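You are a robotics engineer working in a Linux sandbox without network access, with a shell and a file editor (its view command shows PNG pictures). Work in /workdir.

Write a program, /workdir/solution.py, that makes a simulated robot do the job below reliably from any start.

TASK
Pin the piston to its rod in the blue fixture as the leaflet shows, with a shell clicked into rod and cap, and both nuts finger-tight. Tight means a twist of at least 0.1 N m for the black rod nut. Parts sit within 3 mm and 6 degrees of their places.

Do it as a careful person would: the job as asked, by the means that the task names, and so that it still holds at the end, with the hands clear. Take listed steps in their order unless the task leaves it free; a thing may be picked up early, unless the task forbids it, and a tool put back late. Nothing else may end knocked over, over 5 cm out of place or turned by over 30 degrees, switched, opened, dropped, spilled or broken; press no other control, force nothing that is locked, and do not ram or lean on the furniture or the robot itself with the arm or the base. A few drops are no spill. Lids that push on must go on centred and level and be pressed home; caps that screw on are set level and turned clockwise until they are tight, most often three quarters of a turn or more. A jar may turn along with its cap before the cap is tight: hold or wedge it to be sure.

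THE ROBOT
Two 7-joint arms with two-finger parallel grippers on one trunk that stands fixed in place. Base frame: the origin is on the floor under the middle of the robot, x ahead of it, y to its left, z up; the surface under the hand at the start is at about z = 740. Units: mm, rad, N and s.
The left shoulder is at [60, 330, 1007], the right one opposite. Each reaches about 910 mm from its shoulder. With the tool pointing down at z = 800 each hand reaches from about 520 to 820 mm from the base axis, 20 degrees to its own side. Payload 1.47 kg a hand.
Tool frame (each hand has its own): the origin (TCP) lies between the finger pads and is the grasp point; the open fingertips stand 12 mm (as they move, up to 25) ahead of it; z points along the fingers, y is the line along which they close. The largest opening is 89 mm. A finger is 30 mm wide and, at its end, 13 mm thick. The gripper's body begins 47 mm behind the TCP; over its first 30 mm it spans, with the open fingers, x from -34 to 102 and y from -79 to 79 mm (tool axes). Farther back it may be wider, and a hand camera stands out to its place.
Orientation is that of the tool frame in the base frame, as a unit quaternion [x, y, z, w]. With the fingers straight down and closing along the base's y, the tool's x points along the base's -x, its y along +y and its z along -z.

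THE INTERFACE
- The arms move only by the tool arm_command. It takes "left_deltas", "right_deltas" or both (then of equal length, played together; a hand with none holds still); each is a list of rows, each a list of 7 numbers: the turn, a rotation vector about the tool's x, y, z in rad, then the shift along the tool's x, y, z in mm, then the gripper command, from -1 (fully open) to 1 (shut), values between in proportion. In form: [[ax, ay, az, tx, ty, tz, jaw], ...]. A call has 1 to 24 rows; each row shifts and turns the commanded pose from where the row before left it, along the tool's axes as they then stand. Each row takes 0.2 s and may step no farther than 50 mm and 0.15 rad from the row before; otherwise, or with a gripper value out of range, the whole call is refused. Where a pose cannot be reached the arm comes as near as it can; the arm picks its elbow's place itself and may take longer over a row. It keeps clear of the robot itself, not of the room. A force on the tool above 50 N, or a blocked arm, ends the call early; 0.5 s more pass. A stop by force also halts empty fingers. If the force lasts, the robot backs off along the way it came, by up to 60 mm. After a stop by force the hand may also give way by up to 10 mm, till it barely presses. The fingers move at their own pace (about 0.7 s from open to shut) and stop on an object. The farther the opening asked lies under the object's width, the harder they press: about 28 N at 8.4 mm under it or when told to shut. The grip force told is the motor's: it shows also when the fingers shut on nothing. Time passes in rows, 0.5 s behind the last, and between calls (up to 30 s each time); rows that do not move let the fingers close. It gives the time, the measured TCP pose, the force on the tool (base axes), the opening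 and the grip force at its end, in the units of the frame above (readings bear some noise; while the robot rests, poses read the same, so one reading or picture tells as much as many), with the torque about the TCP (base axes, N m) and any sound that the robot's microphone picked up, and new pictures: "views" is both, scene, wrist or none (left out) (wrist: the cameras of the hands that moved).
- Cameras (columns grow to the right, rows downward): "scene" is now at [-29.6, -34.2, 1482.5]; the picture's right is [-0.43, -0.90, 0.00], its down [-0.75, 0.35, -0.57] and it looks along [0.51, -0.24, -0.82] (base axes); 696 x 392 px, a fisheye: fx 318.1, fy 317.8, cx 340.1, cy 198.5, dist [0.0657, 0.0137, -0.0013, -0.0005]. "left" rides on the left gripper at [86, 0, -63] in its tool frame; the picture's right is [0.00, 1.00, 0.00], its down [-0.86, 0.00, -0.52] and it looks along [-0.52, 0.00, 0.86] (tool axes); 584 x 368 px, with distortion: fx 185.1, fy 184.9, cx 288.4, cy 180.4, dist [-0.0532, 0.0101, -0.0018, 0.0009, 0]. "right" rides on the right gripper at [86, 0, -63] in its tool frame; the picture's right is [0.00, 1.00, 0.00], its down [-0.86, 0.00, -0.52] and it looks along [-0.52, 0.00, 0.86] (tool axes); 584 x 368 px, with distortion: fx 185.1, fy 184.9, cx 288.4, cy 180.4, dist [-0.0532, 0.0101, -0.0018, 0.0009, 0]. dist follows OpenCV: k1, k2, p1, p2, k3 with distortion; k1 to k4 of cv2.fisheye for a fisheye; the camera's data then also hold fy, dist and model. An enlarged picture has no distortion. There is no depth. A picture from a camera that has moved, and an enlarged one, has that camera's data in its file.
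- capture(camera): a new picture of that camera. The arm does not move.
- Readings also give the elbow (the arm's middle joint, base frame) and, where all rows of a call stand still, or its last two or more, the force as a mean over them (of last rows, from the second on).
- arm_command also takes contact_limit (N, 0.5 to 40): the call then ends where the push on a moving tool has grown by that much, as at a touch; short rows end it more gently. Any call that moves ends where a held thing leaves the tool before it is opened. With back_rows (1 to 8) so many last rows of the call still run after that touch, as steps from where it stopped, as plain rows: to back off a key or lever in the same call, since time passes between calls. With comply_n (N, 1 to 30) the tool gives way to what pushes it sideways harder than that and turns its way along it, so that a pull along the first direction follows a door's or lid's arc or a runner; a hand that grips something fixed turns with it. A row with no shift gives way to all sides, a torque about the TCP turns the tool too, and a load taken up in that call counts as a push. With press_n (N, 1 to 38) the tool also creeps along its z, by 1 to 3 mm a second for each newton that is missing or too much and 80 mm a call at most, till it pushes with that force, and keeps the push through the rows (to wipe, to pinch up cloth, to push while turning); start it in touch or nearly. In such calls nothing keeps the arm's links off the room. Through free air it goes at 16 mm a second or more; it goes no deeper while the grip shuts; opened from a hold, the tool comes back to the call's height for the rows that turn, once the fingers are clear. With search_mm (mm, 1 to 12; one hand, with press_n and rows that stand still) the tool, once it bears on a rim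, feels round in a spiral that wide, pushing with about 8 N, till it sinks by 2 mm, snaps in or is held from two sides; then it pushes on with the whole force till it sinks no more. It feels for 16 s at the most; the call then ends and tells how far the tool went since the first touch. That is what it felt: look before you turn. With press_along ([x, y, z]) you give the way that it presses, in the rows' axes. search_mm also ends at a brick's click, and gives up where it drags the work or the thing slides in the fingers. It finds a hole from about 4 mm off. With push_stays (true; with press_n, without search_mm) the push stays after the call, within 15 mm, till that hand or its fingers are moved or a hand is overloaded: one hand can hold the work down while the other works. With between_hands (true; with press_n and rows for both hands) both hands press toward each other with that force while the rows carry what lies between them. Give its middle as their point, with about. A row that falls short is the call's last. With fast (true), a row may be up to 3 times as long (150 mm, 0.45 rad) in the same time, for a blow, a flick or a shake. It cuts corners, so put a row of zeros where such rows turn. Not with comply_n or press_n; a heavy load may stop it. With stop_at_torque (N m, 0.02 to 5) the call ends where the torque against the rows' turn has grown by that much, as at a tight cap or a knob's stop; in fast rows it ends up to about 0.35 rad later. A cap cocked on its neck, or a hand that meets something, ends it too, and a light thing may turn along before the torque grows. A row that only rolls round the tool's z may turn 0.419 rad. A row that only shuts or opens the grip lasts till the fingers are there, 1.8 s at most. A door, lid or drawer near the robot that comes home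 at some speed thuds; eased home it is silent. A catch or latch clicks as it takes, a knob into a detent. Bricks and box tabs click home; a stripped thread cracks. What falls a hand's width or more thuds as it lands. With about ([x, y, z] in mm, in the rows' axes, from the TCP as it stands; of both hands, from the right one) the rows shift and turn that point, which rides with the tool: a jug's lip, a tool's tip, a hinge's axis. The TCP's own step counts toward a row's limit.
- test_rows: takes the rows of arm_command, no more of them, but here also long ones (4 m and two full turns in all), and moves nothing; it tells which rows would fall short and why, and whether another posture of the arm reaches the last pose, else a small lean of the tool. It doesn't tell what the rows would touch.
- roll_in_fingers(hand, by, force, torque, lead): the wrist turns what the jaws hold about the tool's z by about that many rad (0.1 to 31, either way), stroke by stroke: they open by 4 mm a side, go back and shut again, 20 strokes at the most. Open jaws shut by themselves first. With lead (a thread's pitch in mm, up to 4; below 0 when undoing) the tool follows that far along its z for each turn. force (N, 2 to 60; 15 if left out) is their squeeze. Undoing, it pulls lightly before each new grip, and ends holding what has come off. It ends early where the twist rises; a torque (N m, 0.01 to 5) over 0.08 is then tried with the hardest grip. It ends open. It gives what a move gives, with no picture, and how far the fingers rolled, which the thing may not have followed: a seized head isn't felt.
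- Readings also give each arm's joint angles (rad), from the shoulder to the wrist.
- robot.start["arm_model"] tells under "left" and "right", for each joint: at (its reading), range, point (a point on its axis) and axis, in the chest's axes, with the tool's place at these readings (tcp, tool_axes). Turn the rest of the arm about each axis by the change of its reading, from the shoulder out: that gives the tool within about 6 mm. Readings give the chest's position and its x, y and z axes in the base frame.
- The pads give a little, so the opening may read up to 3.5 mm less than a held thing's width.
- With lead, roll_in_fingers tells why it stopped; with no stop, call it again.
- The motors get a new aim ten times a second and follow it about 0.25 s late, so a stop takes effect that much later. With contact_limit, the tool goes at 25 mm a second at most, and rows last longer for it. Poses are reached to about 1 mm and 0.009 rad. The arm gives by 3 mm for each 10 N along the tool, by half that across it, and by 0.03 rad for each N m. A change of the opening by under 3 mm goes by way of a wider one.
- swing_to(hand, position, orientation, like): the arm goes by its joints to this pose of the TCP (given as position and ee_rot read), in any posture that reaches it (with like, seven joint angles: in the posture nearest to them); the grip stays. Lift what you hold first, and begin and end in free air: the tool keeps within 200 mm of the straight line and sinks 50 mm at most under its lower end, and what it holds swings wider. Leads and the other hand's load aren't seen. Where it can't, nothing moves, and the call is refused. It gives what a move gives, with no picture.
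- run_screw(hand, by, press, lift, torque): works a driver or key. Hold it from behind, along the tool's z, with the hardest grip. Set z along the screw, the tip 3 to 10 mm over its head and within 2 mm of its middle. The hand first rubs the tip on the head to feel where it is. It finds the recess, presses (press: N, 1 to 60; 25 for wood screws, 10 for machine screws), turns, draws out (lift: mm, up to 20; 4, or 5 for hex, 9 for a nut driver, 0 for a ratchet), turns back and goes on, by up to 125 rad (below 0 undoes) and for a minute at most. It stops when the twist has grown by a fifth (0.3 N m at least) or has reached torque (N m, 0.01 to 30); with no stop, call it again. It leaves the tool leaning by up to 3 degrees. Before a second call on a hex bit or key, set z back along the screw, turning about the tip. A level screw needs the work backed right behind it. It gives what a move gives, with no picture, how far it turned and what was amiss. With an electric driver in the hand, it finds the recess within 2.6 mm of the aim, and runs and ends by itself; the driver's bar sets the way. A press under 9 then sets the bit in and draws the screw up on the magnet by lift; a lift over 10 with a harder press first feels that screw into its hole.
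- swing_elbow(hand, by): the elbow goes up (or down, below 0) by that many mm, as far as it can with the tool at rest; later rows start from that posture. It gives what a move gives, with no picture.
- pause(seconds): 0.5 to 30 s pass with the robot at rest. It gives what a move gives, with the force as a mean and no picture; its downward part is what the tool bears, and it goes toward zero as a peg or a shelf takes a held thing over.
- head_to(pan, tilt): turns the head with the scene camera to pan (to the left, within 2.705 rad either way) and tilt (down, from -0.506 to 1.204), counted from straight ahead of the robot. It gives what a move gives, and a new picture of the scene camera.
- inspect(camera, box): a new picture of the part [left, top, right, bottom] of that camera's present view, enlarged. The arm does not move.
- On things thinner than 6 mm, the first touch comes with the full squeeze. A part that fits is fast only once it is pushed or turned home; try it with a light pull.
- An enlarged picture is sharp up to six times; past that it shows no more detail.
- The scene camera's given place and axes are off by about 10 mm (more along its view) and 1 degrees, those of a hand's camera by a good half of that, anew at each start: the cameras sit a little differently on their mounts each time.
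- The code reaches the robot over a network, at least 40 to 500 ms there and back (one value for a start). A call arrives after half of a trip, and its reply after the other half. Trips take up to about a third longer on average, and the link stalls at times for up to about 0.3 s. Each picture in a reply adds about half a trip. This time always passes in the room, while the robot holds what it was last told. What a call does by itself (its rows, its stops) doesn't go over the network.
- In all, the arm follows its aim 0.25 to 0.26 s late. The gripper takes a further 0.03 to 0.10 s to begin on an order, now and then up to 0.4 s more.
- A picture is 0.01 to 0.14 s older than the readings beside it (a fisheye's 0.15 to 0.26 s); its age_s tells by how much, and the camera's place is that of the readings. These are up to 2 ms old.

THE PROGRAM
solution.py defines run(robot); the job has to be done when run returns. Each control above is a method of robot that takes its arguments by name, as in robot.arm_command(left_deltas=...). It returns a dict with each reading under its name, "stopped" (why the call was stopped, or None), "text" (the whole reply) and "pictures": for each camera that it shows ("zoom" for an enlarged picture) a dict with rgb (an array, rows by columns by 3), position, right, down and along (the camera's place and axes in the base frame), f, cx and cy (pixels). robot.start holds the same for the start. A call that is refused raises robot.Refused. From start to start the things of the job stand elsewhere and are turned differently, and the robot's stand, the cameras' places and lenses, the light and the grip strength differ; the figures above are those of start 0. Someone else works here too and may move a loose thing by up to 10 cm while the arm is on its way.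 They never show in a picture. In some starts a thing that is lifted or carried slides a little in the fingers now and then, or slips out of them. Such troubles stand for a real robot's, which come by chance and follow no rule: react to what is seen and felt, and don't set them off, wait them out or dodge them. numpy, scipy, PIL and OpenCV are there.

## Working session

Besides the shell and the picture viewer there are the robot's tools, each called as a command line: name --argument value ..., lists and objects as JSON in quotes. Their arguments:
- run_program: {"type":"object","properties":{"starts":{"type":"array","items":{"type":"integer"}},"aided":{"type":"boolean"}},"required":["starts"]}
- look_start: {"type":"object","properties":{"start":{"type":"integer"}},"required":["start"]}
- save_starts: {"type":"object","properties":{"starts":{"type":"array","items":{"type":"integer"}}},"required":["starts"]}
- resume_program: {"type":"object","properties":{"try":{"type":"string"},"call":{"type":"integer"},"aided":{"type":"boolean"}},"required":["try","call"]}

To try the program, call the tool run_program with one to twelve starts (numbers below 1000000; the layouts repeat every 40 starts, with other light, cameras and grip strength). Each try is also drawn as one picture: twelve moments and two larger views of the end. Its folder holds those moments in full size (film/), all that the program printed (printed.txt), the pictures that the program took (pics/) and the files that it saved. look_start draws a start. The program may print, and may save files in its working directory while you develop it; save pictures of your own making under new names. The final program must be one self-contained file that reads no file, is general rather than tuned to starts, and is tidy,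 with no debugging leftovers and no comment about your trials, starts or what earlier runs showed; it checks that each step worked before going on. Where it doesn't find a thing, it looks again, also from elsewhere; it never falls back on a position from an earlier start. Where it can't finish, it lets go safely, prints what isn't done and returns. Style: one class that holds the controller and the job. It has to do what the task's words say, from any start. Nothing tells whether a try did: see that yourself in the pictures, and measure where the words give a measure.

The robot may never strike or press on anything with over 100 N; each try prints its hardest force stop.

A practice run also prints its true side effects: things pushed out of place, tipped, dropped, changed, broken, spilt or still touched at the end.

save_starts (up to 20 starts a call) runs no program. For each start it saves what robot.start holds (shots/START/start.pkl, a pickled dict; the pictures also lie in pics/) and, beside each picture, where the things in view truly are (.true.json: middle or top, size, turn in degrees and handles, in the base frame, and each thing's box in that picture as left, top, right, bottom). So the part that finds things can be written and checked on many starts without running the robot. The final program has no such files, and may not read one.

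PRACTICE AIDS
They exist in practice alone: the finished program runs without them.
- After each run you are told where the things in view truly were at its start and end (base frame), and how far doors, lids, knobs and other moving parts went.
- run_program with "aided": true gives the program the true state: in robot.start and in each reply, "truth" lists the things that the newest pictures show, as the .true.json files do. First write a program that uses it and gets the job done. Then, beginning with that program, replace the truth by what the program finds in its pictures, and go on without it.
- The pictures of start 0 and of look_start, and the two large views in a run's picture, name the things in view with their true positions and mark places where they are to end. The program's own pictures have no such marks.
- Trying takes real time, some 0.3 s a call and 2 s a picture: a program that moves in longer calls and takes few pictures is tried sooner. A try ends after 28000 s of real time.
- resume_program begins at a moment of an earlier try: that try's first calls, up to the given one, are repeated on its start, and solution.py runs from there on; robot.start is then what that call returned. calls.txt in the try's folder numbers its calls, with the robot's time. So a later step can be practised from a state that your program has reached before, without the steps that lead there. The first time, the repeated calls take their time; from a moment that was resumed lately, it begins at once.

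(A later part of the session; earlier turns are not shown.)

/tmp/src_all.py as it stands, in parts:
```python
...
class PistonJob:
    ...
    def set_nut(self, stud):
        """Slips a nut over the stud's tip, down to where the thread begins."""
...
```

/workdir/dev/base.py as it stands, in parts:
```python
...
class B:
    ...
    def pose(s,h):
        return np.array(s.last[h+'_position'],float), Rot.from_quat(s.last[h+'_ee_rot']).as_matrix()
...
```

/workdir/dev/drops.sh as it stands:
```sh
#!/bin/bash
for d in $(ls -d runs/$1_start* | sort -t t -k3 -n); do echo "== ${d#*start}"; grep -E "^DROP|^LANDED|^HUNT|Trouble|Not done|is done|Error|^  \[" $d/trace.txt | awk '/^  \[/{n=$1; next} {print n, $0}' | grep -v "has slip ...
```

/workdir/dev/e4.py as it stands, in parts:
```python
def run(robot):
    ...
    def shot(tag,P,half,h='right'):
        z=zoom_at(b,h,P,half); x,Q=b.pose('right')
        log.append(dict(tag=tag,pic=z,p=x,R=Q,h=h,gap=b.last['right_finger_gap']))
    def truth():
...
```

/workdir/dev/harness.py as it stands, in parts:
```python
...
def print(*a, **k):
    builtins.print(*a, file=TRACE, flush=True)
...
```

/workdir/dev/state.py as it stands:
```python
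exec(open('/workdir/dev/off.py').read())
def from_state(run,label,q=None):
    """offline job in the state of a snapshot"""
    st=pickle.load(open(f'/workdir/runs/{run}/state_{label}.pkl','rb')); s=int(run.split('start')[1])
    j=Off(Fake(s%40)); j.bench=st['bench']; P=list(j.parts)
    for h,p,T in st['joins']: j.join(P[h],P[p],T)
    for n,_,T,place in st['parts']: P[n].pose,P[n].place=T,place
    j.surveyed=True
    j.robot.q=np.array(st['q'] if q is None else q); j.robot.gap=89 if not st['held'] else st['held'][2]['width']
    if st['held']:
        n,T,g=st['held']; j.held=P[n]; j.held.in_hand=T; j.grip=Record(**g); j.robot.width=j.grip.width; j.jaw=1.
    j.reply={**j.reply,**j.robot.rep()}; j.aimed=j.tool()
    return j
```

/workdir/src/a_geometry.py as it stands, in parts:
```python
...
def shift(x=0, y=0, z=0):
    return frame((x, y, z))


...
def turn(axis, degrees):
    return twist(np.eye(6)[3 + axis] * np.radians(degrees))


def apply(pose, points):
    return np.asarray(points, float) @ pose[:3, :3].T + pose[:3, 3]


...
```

run_program --starts '[3,6,10,11,14,16,17,18,22,33,34,39]' --aided true

```text
start 3: the program ran to its end; ended at 950 s after 554 calls; force stops 0; side effects: none; picture: runs/029_start3/film.png
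truly, at the start (base frame, mm): piston middle [457.0, -323.0, 765.0], turned 52.0 degrees; connecting rod middle [572.0, -133.0, 750.0], turned -118.0 degrees; piston pin middle [460.0, -422.0, 767.0], turned -90.0 degrees; rod cap middle [441.0, -211.0, 754.0], turned -98.0 degrees; bearing shell middle [380.0, -156.0, 750.0], turned -108.0 degrees; bearing shell middle [381.0, -273.0, 750.0], turned -95.0 degrees; black rod nut middle [330.0, -258.0, 745.0], turned -8.0 degrees; black rod nut middle [371.0, -393.0, 745.0], turned 122.0 degrees; air line plug middle [350.0, -22.0, 746.0], turned 90.0 degrees; air line plug middle [390.0, -22.0, 746.0], turned 90.0 degrees; air line plug middle [430.0, -22.0, 746.0], turned 90.0 degrees; air line plug middle [470.0, -22.0, 746.0], turned 90.0 degrees; air line plug middle [510.0, -22.0, 746.0], turned 90.0 degrees
truly, at the end (base frame, mm): piston middle [566.0, -460.0, 765.0], turned 59.0 degrees; connecting rod middle [581.0, -147.0, 750.0], turned 60.0 degrees; piston pin middle [459.0, -422.0, 766.0], turned -90.0 degrees; rod cap middle [441.0, -211.0, 754.0], turned -98.0 degrees; bearing shell middle [380.0, -156.0, 750.0], turned -108.0 degrees; bearing shell middle [381.0, -273.0, 750.0], turned -95.0 degrees; black rod nut middle [330.0, -258.0, 745.0], turned -8.0 degrees; black rod nut middle [371.0, -393.0, 745.0], turned 122.0 degrees; valve bridge middle [465.0, 480.0, 748.0], turned -86.0 degrees; valve bridge middle [465.0, 530.0, 748.0], turned -94.0 degrees; piston and rod leaflet middle [831.0, -312.0, 953.0], turned -89.0 degrees; black valve spring middle [435.0, 612.0, 761.0], turned 60.0 degrees; rocker shaft middle [615.0, 460.0, 753.0], turned -90.0 degrees; air line plug middle [470.0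, -22.0, 746.0], turned 90.0 degrees; air line plug middle [430.0, -22.0, 746.0], turned 90.0 degrees; air line plug middle [510.0, -22.0, 746.0], turned 90.0 degrees
gave up seat_rod1

start 6: the program ran to its end; ended at 1254 s after 625 calls; force stops 0; side effects: none; picture: runs/029_start6/film.png
truly, at the start (base frame, mm): piston middle [554.0, -239.0, 765.0], turned 45.0 degrees; connecting rod middle [677.0, -97.0, 750.0], turned -72.0 degrees; piston pin middle [510.0, -371.0, 767.0], turned -90.0 degrees; rod cap middle [496.0, -64.0, 754.0], turned -117.0 degrees; bearing shell middle [497.0, -146.0, 750.0], turned -115.0 degrees; bearing shell middle [415.0, -302.0, 750.0], turned -58.0 degrees; black rod nut middle [440.0, -361.0, 745.0], turned 125.0 degrees; black rod nut middle [427.0, -434.0, 745.0], turned 50.0 degrees; air line plug middle [400.0, 28.0, 746.0], turned 90.0 degrees; air line plug middle [440.0, 28.0, 746.0], turned 90.0 degrees; air line plug middle [480.0, 28.0, 746.0], turned 90.0 degrees; air line plug middle [520.0, 28.0, 746.0], turned 90.0 degrees; air line plug middle [560.0, 28.0, 746.0], turned 90.0 degrees
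truly, at the end (base frame, mm): piston middle [650.0, -271.0, 769.0], turned 89.0 degrees; connecting rod middle [650.0, -272.0, 847.0], turned -91.0 degrees; piston pin middle [651.0, -272.0, 772.0], turned 89.0 degrees; rod cap middle [650.0, -272.0, 908.0], turned -91.0 degrees; bearing shell middle [650.0, -272.0, 904.0], turned -91.0 degrees; bearing shell middle [650.0, -272.0, 883.0], turned -90.0 degrees; black rod nut middle [650.0, -304.0, 926.0], turned 69.0 degrees; black rod nut middle [651.0, -240.0, 926.0], turned 8.0 degrees; piston and rod leaflet middle [885.0, -260.0, 953.0], turned -89.0 degrees; valve bridge middle [515.0, 530.0, 748.0], turned -86.0 degrees; valve bridge middle [515.0, 580.0, 748.0], turned -94.0 degrees; air line plug middle [520.0, 28.0, 746.0], turned 90.0 degrees; air line plug middle [480.0, 28.0, 746.0], turned 90.0 degrees; air line plug middle [560.0, 28.0, 746.0], turned 90.0 degrees; air line plug middle [440.0, 28.0, 746.0], turned 90.0 degrees

start 10: the program did not end by itself; ended at 1195 s after 727 calls; force stops 0; side effects: none; picture: runs/029_start10/film.png
truly, at the start (base frame, mm): piston middle [527.0, -210.0, 765.0], turned 86.0 degrees; connecting rod middle [727.0, -109.0, 750.0], turned -88.0 degrees; piston pin middle [560.0, -372.0, 767.0], turned -90.0 degrees; rod cap middle [519.0, -113.0, 754.0], turned -73.0 degrees; bearing shell middle [450.0, -109.0, 750.0], turned -89.0 degrees; bearing shell middle [478.0, -299.0, 750.0], turned -70.0 degrees; black rod nut middle [497.0, -373.0, 745.0], turned 146.0 degrees; black rod nut middle [670.0, -361.0, 745.0], turned 89.0 degrees; air line plug middle [450.0, 28.0, 746.0], turned 90.0 degrees; air line plug middle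 [490.0, 28.0, 746.0], turned 90.0 degrees; air line plug middle [530.0, 28.0, 746.0], turned 90.0 degrees; air line plug middle [570.0, 28.0, 746.0], turned 90.0 degrees; air line plug middle [610.0, 28.0, 746.0], turned 90.0 degrees
truly, at the end (base frame, mm): piston middle [700.0, -271.0, 769.0], turned 90.0 degrees; connecting rod middle [700.0, -271.0, 847.0], turned -90.0 degrees; piston pin middle [701.0, -271.0, 771.0], turned 90.0 degrees; rod cap middle [699.0, -271.0, 908.0], turned -90.0 degrees; bearing shell middle [700.0, -271.0, 883.0], turned -90.0 degrees; bearing shell middle [699.0, -271.0, 904.0], turned -90.0 degrees; black rod nut middle [598.0, -284.0, 747.0], turned 64.0 degrees; black rod nut middle [670.0, -361.0, 745.0], turned 89.0 degrees; piston and rod leaflet middle [929.0, -242.0, 953.0], turned -91.0 degrees; valve bridge middle [565.0, 530.0, 748.0], turned -86.0 degrees; valve bridge middle [565.0, 580.0, 748.0], turned -94.0 degrees

start 11: the program ran to its end; ended at 1050 s after 610 calls; force stops 0; side effects: none; picture: runs/029_start11/film.png
truly, at the start (base frame, mm): piston middle [477.0, -362.0, 765.0], turned 173.0 degrees; connecting rod middle [628.0, -206.0, 750.0], turned -90.0 degrees; piston pin middle [510.0, -472.0, 767.0], turned -90.0 degrees; rod cap middle [629.0, -110.0, 754.0], turned -38.0 degrees; bearing shell middle [379.0, -208.0, 750.0], turned -88.0 degrees; bearing shell middle [414.0, -211.0, 750.0], turned -85.0 degrees; black rod nut middle [647.0, -497.0, 745.0], turned -83.0 degrees; black rod nut middle [440.0, -259.0, 745.0], turned -97.0 degrees; air line plug middle [400.0, -72.0, 746.0], turned 90.0 degrees; air line plug middle [440.0, -72.0, 746.0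], turned 90.0 degrees; air line plug middle [480.0, -72.0, 746.0], turned 90.0 degrees; air line plug middle [520.0, -72.0, 746.0], turned 90.0 degrees; air line plug middle [560.0, -72.0, 746.0], turned 90.0 degrees
truly, at the end (base frame, mm): piston middle [650.0, -372.0, 769.0], turned -91.0 degrees; connecting rod middle [650.0, -372.0, 847.0], turned -91.0 degrees; piston pin middle [651.0, -372.0, 771.0], turned -91.0 degrees; rod cap middle [650.0, -372.0, 908.0], turned 89.0 degrees; bearing shell middle [650.0, -372.0, 883.0], turned -91.0 degrees; bearing shell middle [650.0, -372.0, 904.0], turned 88.0 degrees; black rod nut middle [649.0, -404.0, 926.0], turned 129.0 degrees; black rod nut middle [650.0, -340.0, 926.0], turned -111.0 degrees; valve bridge middle [515.0, 430.0, 748.0], turned -86.0 degrees; piston and rod leaflet middle [869.0, -340.0, 953.0], turned -90.0 degrees; valve bridge middle [515.0, 480.0, 748.0], turned -94.0 degrees; black valve spring middle [485.0, 562.0, 761.0], turned 60.0 degrees; black valve spring middle [485.0, 619.0, 761.0], turned 10.0 degrees; air line plug middle [520.0, -72.0, 746.0], turned 90.0 degrees; air line plug middle [480.0, -72.0, 746.0], turned 90.0 degrees; air line plug middle [560.0, -72.0, 746.0], turned 90.0 degrees

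start 14: the program ran to its end; ended at 547 s after 343 calls; force stops 0; side effects: none; picture: runs/029_start14/film.png
truly, at the start (base frame, mm): piston middle [597.0, -605.0, 765.0], turned 80.0 degrees; connecting rod middle [551.0, -266.0, 750.0], turned -67.0 degrees; piston pin middle [460.0, -522.0, 767.0], turned -90.0 degrees; rod cap middle [436.0, -414.0, 754.0], turned 86.0 degrees; bearing shell middle [389.0, -252.0, 750.0], turned -80.0 degrees; bearing shell middle [487.0, -415.0, 750.0], turned -58.0 degrees; black rod nut middle [409.0, -171.0, 745.0], turned -166.0 degrees; black rod nut middle [524.0, -365.0, 745.0], turned 20.0 degrees; air line plug middle [390.0, -122.0, 746.0], turned 90.0 degrees; air line plug middle [350.0, -122.0, 746.0], turned 90.0 degrees; air line plug middle [430.0, -122.0, 746.0], turned 90.0 degrees; air line plug middle [470.0, -122.0, 746.0], turned 90.0 degrees; air line plug middle [510.0, -122.0, 746.0], turned 90.0 degrees
truly, at the end (base frame, mm): piston middle [600.0, -421.0, 769.0], turned 90.0 degrees; connecting rod middle [661.0, -183.0, 789.0], turned -70.0 degrees; piston pin middle [460.0, -522.0, 767.0], turned -90.0 degrees; rod cap middle [436.0, -414.0, 754.0], turned 86.0 degrees; bearing shell middle [389.0, -252.0, 750.0], turned -80.0 degrees; bearing shell middle [369.0, -561.0, 750.0], turned -30.0 degrees; black rod nut middle [409.0, -171.0, 745.0], turned -166.0 degrees; black rod nut middle [524.0, -365.0, 745.0], turned 20.0 degrees; valve bridge middle [465.0, 380.0, 748.0], turned -86.0 degrees; valve bridge middle [465.0, 430.0, 748.0], turned -94.0 degrees; black valve spring middle [435.0, 512.0, 761.0], turned 60.0 degrees; black valve spring middle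 [435.0, 569.0, 761.0], turned 10.0 degrees; black valve spring middle [435.0, 626.0, 761.0], turned -40.0 degrees; rocker shaft middle [615.0, 360.0, 753.0], turned -90.0 degrees
KeyError('lost for good')

start 16: the program did not end by itself; ended at 1104 s after 812 calls; force stops 0; side effects: none; picture: runs/029_start16/film.png
truly, at the start (base frame, mm): piston middle [315.0, -410.0, 765.0], turned -108.0 degrees; connecting rod middle [520.0, -93.0, 750.0], turned -69.0 degrees; piston pin middle [410.0, -371.0, 767.0], turned -90.0 degrees; rod cap middle [411.0, -258.0, 754.0], turned -124.0 degrees; bearing shell middle [378.0, -69.0, 750.0], turned -101.0 degrees; bearing shell middle [298.0, -306.0, 750.0], turned -118.0 degrees; black rod nut middle [488.0, -413.0, 745.0], turned 66.0 degrees; black rod nut middle [316.0, -191.0, 745.0], turned 128.0 degrees; air line plug middle [380.0, 28.0, 746.0], turned 90.0 degrees; air line plug middle [420.0, 28.0, 746.0], turned 90.0 degrees; air line plug middle [340.0, 28.0, 746.0], turned 90.0 degrees; air line plug middle [460.0, 28.0, 746.0], turned 90.0 degrees; air line plug middle [300.0, 28.0, 746.0], turned 90.0 degrees
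truly, at the end (base frame, mm): piston middle [550.0, -271.0, 769.0], turned 90.0 degrees; connecting rod middle [550.0, -271.0, 847.0], turned -90.0 degrees; piston pin middle [551.0, -271.0, 772.0], turned 90.0 degrees; rod cap middle [549.0, -271.0, 908.0], turned -90.0 degrees; bearing shell middle [550.0, -271.0, 883.0], turned -90.0 degrees; bearing shell middle [549.0, -271.0, 904.0], turned -89.0 degrees; black rod nut middle [488.0, -413.0, 745.0], turned 66.0 degrees; black rod nut middle [514.0, -152.0, 745.0], turned 25.0 degrees; valve bridge middle [415.0, 530.0, 748.0], turned -86.0 degrees; piston and rod leaflet middle [774.0, -245.0, 953.0], turned -92.0 degrees; valve bridge middle [415.0, 580.0, 748.0], turned -94.0 degrees; rocker shaft middle [565.0, 510.0, 753.0], turned -90.0 degrees; air line plug middle [420.0, 28.0, 746.0], turned 90.0 degrees; air line plug middle [380.0, 28.0, 746.0], turned 90.0 degrees; air line plug middle [460.0, 28.0, 746.0], turned 90.0 degrees; black valve spring middle [385.0, 662.0, 761.0], turned 60.0 degrees

start 17: the program ran to its end; ended at 1291 s after 769 calls; force stops 0; side effects: none; picture: runs/029_start17/film.png
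truly, at the start (base frame, mm): piston middle [512.0, -259.0, 765.0], turned -168.0 degrees; connecting rod middle [594.0, -97.0, 750.0], turned -88.0 degrees; piston pin middle [510.0, -371.0, 767.0], turned -90.0 degrees; rod cap middle [412.0, -269.0, 754.0], turned -109.0 degrees; bearing shell middle [424.0, -107.0, 750.0], turned -70.0 degrees; bearing shell middle [432.0, -169.0, 750.0], turned -81.0 degrees; black rod nut middle [699.0, -384.0, 745.0], turned 110.0 degrees; black rod nut middle [547.0, -417.0, 745.0], turned 151.0 degrees; air line plug middle [400.0, 28.0, 746.0], turned 90.0 degrees; air line plug middle [440.0, 28.0, 746.0], turned 90.0 degrees; air line plug middle [480.0, 28.0, 746.0], turned 90.0 degrees; air line plug middle [520.0, 28.0, 746.0], turned 90.0 degrees; air line plug middle [560.0, 28.0, 746.0], turned 90.0 degrees
truly, at the end (base frame, mm): piston middle [650.0, -271.0, 769.0], turned -90.0 degrees; connecting rod middle [650.0, -271.0, 847.0], turned 90.0 degrees; piston pin middle [651.0, -271.0, 771.0], turned 90.0 degrees; rod cap middle [420.0, -142.0, 754.0], turned -90.0 degrees; bearing shell middle [420.0, -141.0, 760.0], turned -88.0 degrees; bearing shell middle [650.0, -271.0, 883.0], turned -88.0 degrees; black rod nut middle [699.0, -384.0, 745.0], turned 110.0 degrees; black rod nut middle [547.0, -417.0, 745.0], turned 151.0 degrees; piston and rod leaflet middle [880.0, -270.0, 953.0], turned -90.0 degrees; valve bridge middle [515.0, 530.0, 748.0], turned -86.0 degrees; valve bridge middle [515.0, 580.0, 748.0], turned -94.0 degrees; air line plug middle [520.0, 28.0, 746.0], turned 90.0 degrees; air line plug middle [480.0, 28.0, 746.0], turned 90.0 degrees; air line plug middle [560.0, 28.0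, 746.0], turned 90.0 degrees; air line plug middle [440.0, 28.0, 746.0], turned 90.0 degrees
gave up line_cap4

start 18: the program ran to its end; ended at 1444 s after 863 calls; force stops 0; side effects: none; picture: runs/029_start18/film.png
truly, at the start (base frame, mm): piston middle [512.0, -283.0, 765.0], turned 159.0 degrees; connecting rod middle [651.0, -114.0, 750.0], turned -75.0 degrees; piston pin middle [510.0, -372.0, 767.0], turned -90.0 degrees; rod cap middle [654.0, -388.0, 754.0], turned 29.0 degrees; bearing shell middle [470.0, -162.0, 750.0], turned -106.0 degrees; bearing shell middle [397.0, -99.0, 750.0], turned -74.0 degrees; black rod nut middle [569.0, -211.0, 745.0], turned -1.0 degrees; black rod nut middle [630.0, -8.0, 745.0], turned 98.0 degrees; air line plug middle [480.0, 28.0, 746.0], turned 90.0 degrees; air line plug middle [440.0, 28.0, 746.0], turned 90.0 degrees; air line plug middle [520.0, 28.0, 746.0], turned 90.0 degrees; air line plug middle [400.0, 28.0, 746.0], turned 90.0 degrees; air line plug middle [560.0, 28.0, 746.0], turned 90.0 degrees
truly, at the end (base frame, mm): piston middle [650.0, -271.0, 769.0], turned -91.0 degrees; connecting rod middle [650.0, -271.0, 847.0], turned -91.0 degrees; piston pin middle [651.0, -271.0, 771.0], turned 89.0 degrees; rod cap middle [650.0, -271.0, 908.0], turned -91.0 degrees; bearing shell middle [650.0, -271.0, 904.0], turned 89.0 degrees; bearing shell middle [650.0, -271.0, 883.0], turned -91.0 degrees; black rod nut middle [650.0, -303.0, 926.0], turned -172.0 degrees; black rod nut middle [651.0, -239.0, 926.0], turned 67.0 degrees; piston and rod leaflet middle [884.0, -267.0, 953.0], turned -91.0 degrees; valve bridge middle [515.0, 530.0, 748.0],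 turned -86.0 degrees; valve bridge middle [515.0, 580.0, 748.0], turned -94.0 degrees; air line plug middle [520.0, 28.0, 746.0], turned 90.0 degrees; air line plug middle [560.0, 28.0, 746.0], turned 90.0 degrees; air line plug middle [480.0, 28.0, 746.0], turned 90.0 degrees; air line plug middle [440.0, 28.0, 746.0], turned 90.0 degrees

start 22: the program ran to its end; ended at 1734 s after 889 calls; force stops 0; side effects: none; picture: runs/029_start22/film.png
truly, at the start (base frame, mm): piston middle [438.0, -270.0, 765.0], turned 36.0 degrees; connecting rod middle [504.0, -114.0, 750.0], turned -100.0 degrees; piston pin middle [460.0, -372.0, 767.0], turned -90.0 degrees; rod cap middle [577.0, 2.0, 754.0], turned 35.0 degrees; bearing shell middle [325.0, -164.0, 750.0], turned -90.0 degrees; bearing shell middle [376.0, -157.0, 750.0], turned -80.0 degrees; black rod nut middle [613.0, -197.0, 745.0], turned 112.0 degrees; black rod nut middle [363.0, -393.0, 745.0], turned 144.0 degrees; air line plug middle [390.0, 28.0, 746.0], turned 90.0 degrees; air line plug middle [430.0, 28.0, 746.0], turned 90.0 degrees; air line plug middle [350.0, 28.0, 746.0], turned 90.0 degrees; air line plug middle [470.0, 28.0, 746.0], turned 90.0 degrees; air line plug middle [510.0, 28.0, 746.0], turned 90.0 degrees
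truly, at the end (base frame, mm): piston middle [600.0, -272.0, 769.0], turned 90.0 degrees; connecting rod middle [600.0, -271.0, 847.0], turned -91.0 degrees; piston pin middle [601.0, -272.0, 771.0], turned 90.0 degrees; rod cap middle [601.0, -272.0, 908.0], turned 89.0 degrees; bearing shell middle [601.0, -272.0, 904.0], turned -91.0 degrees; bearing shell middle [600.0, -271.0, 883.0], turned -91.0 degrees; black rod nut middle [599.0, -303.0, 926.0], turned -172.0 degrees; black rod nut middle [601.0, -239.0, 926.0], turned -113.0 degrees; valve bridge middle [465.0, 530.0, 748.0], turned -86.0 degrees; piston and rod leaflet middle [828.0, -257.0, 953.0], turned -92.0 degrees; valve bridge middle [465.0, 580.0, 748.0], turned -94.0 degrees; air line plug middle [470.0, 28.0, 746.0], turned 90.0 degrees; air line plug middle [430.0, 28.0, 746.0], turned 90.0 degrees; air line plug middle [510.0, 28.0, 746.0], turned 90.0 degrees; black valve spring middle [435.0, 662.0, 761.0], turned 60.0 degrees; air line plug middle [390.0, 28.0, 746.0], turned 90.0 degrees

start 33: the program did not end by itself; ended at 1060 s after 579 calls; force stops 0; side effects: none; picture: runs/029_start33/film.png
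truly, at the start (base frame, mm): piston middle [445.0, -322.0, 765.0], turned -98.0 degrees; connecting rod middle [492.0, -164.0, 750.0], turned -86.0 degrees; piston pin middle [460.0, -422.0, 767.0], turned -90.0 degrees; rod cap middle [372.0, -450.0, 754.0], turned -113.0 degrees; bearing shell middle [468.0, -79.0, 750.0], turned -62.0 degrees; bearing shell middle [345.0, -207.0, 750.0], turned -104.0 degrees; black rod nut middle [364.0, -266.0, 745.0], turned 139.0 degrees; black rod nut middle [516.0, -449.0, 745.0], turned -8.0 degrees; air line plug middle [470.0, -22.0, 746.0], turned 90.0 degrees; air line plug middle [430.0, -22.0, 746.0], turned 90.0 degrees; air line plug middle [510.0, -22.0, 746.0], turned 90.0 degrees; air line plug middle [390.0, -22.0, 746.0], turned 90.0 degrees; air line plug middle [350.0, -22.0, 746.0], turned 90.0 degrees; air line chart middle [827.0, 147.0, 953.0], turned -90.0 degrees
truly, at the end (base frame, mm): piston middle [600.0, -322.0, 769.0], turned -90.0 degrees; connecting rod middle [600.0, -322.0, 847.0], turned -91.0 degrees; piston pin middle [601.0, -322.0, 771.0], turned 90.0 degrees; rod cap middle [600.0, -322.0, 908.0], turned 89.0 degrees; bearing shell middle [600.0, -322.0, 883.0], turned -89.0 degrees; bearing shell middle [600.0, -322.0, 904.0], turned 89.0 degrees; black rod nut middle [600.0, -290.0, 926.0], turned 132.0 degrees; black rod nut middle [600.0, -356.0, 936.0], turned 27.0 degrees; valve bridge middle [465.0, 480.0, 748.0], turned -86.0 degrees; valve bridge middle [465.0, 530.0, 748.0], turned -94.0 degrees; black valve spring middle [435.0, 612.0, 761.0], turned 60.0 degrees; rocker shaft middle [615.0, 460.0, 753.0], turned -90.0 degrees; black valve spring middle [435.0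, 669.0, 761.0], turned 10.0 degrees; piston and rod leaflet middle [827.0, -306.0, 953.0], turned -90.0 degrees

start 34: the program ran to its end; ended at 1206 s after 690 calls; force stops 0; side effects: none; picture: runs/029_start34/film.png
truly, at the start (base frame, mm): piston middle [414.0, -393.0, 765.0], turned 47.0 degrees; connecting rod middle [661.0, -244.0, 750.0], turned -72.0 degrees; piston pin middle [510.0, -471.0, 767.0], turned -90.0 degrees; rod cap middle [650.0, -145.0, 754.0], turned -11.0 degrees; bearing shell middle [417.0, -200.0, 750.0], turned -98.0 degrees; bearing shell middle [470.0, -226.0, 750.0], turned -81.0 degrees; black rod nut middle [507.0, -176.0, 745.0], turned 45.0 degrees; black rod nut middle [405.0, -296.0, 745.0], turned -73.0 degrees; air line plug middle [440.0, -72.0, 746.0], turned 90.0 degrees; air line plug middle [480.0, -72.0, 746.0], turned 90.0 degrees; air line plug middle [400.0, -72.0, 746.0], turned 90.0 degrees; air line plug middle [520.0, -72.0, 746.0], turned 90.0 degrees; air line plug middle [560.0, -72.0, 746.0], turned 90.0 degrees
truly, at the end (base frame, mm): piston middle [650.0, -372.0, 769.0], turned 90.0 degrees; connecting rod middle [650.0, -372.0, 847.0], turned 89.0 degrees; piston pin middle [651.0, -372.0, 771.0], turned 90.0 degrees; rod cap middle [651.0, -372.0, 908.0], turned -91.0 degrees; bearing shell middle [650.0, -372.0, 883.0], turned -91.0 degrees; bearing shell middle [651.0, -372.0, 904.0], turned -91.0 degrees; black rod nut middle [651.0, -340.0, 926.0], turned 8.0 degrees; black rod nut middle [650.0, -404.0, 926.0], turned -112.0 degrees; valve bridge middle [515.0, 430.0, 748.0], turned -86.0 degrees; valve bridge middle [515.0, 480.0, 748.0], turned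 -94.0 degrees; black valve spring middle [485.0, 562.0, 761.0], turned 60.0 degrees; piston and rod leaflet middle [882.0, -346.0, 953.0], turned -90.0 degrees; black valve spring middle [485.0, 619.0, 761.0], turned 10.0 degrees; air line plug middle [520.0, -72.0, 746.0], turned 90.0 degrees; air line plug middle [480.0, -72.0, 746.0], turned 90.0 degrees; air line plug middle [560.0, -72.0, 746.0], turned 90.0 degrees

start 39: the program ran to its end; ended at 991 s after 648 calls; force stops 0; side effects: none; picture: runs/029_start39/film.png
truly, at the start (base frame, mm): piston middle [468.0, -268.0, 765.0], turned -21.0 degrees; connecting rod middle [557.0, -134.0, 750.0], turned -79.0 degrees; piston pin middle [460.0, -421.0, 767.0], turned -90.0 degrees; rod cap middle [342.0, -321.0, 754.0], turned 115.0 degrees; bearing shell middle [397.0, -95.0, 750.0], turned -73.0 degrees; bearing shell middle [369.0, -170.0, 750.0], turned -83.0 degrees; black rod nut middle [581.0, -464.0, 745.0], turned 54.0 degrees; black rod nut middle [399.0, -360.0, 745.0], turned 65.0 degrees; air line plug middle [470.0, -22.0, 746.0], turned 90.0 degrees; air line plug middle [430.0, -22.0, 746.0], turned 90.0 degrees; air line plug middle [510.0, -22.0, 746.0], turned 90.0 degrees; air line plug middle [390.0, -22.0, 746.0], turned 90.0 degrees; air line plug middle [350.0, -22.0, 746.0], turned 90.0 degrees; air line chart middle [827.0, 147.0, 953.0], turned -90.0 degrees
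truly, at the end (base frame, mm): piston middle [600.0, -322.0, 769.0], turned 91.0 degrees; connecting rod middle [601.0, -322.0, 847.0], turned -90.0 degrees; piston pin middle [601.0, -322.0, 771.0], turned -90.0 degrees; rod cap middle [529.0, -345.0, 760.0], turned 8.0 degrees; bearing shell middle [528.0, -341.0, 760.0], turned -172.0 degrees; bearing shell middle [601.0, -322.0, 883.0], turned 90.0 degrees; black rod nut middle [581.0, -464.0, 745.0], turned 54.0 degrees; black rod nut middle [399.0, -360.0, 745.0], turned 65.0 degrees; valve bridge middle [465.0, 480.0, 748.0], turned -86.0 degrees; valve bridge middle [465.0, 530.0, 748.0], turned -94.0 degrees; piston and rod leaflet middle [835.0, -313.0, 953.0], turned -90.0 degrees; black valve spring middle [435.0, 612.0, 761.0], turned 60.0 degrees; rocker shaft middle [615.0, 460.0, 753.0], turned -90.0 degrees; air line plug middle [470.0, -22.0, 746.0], turned 90.0 degrees; air line plug middle [430.0, -22.0, 746.0], turned 90.0 degrees; air line plug middle [510.0, -22.0, 746.0], turned 90.0 degrees
gave up seat_cap5
```

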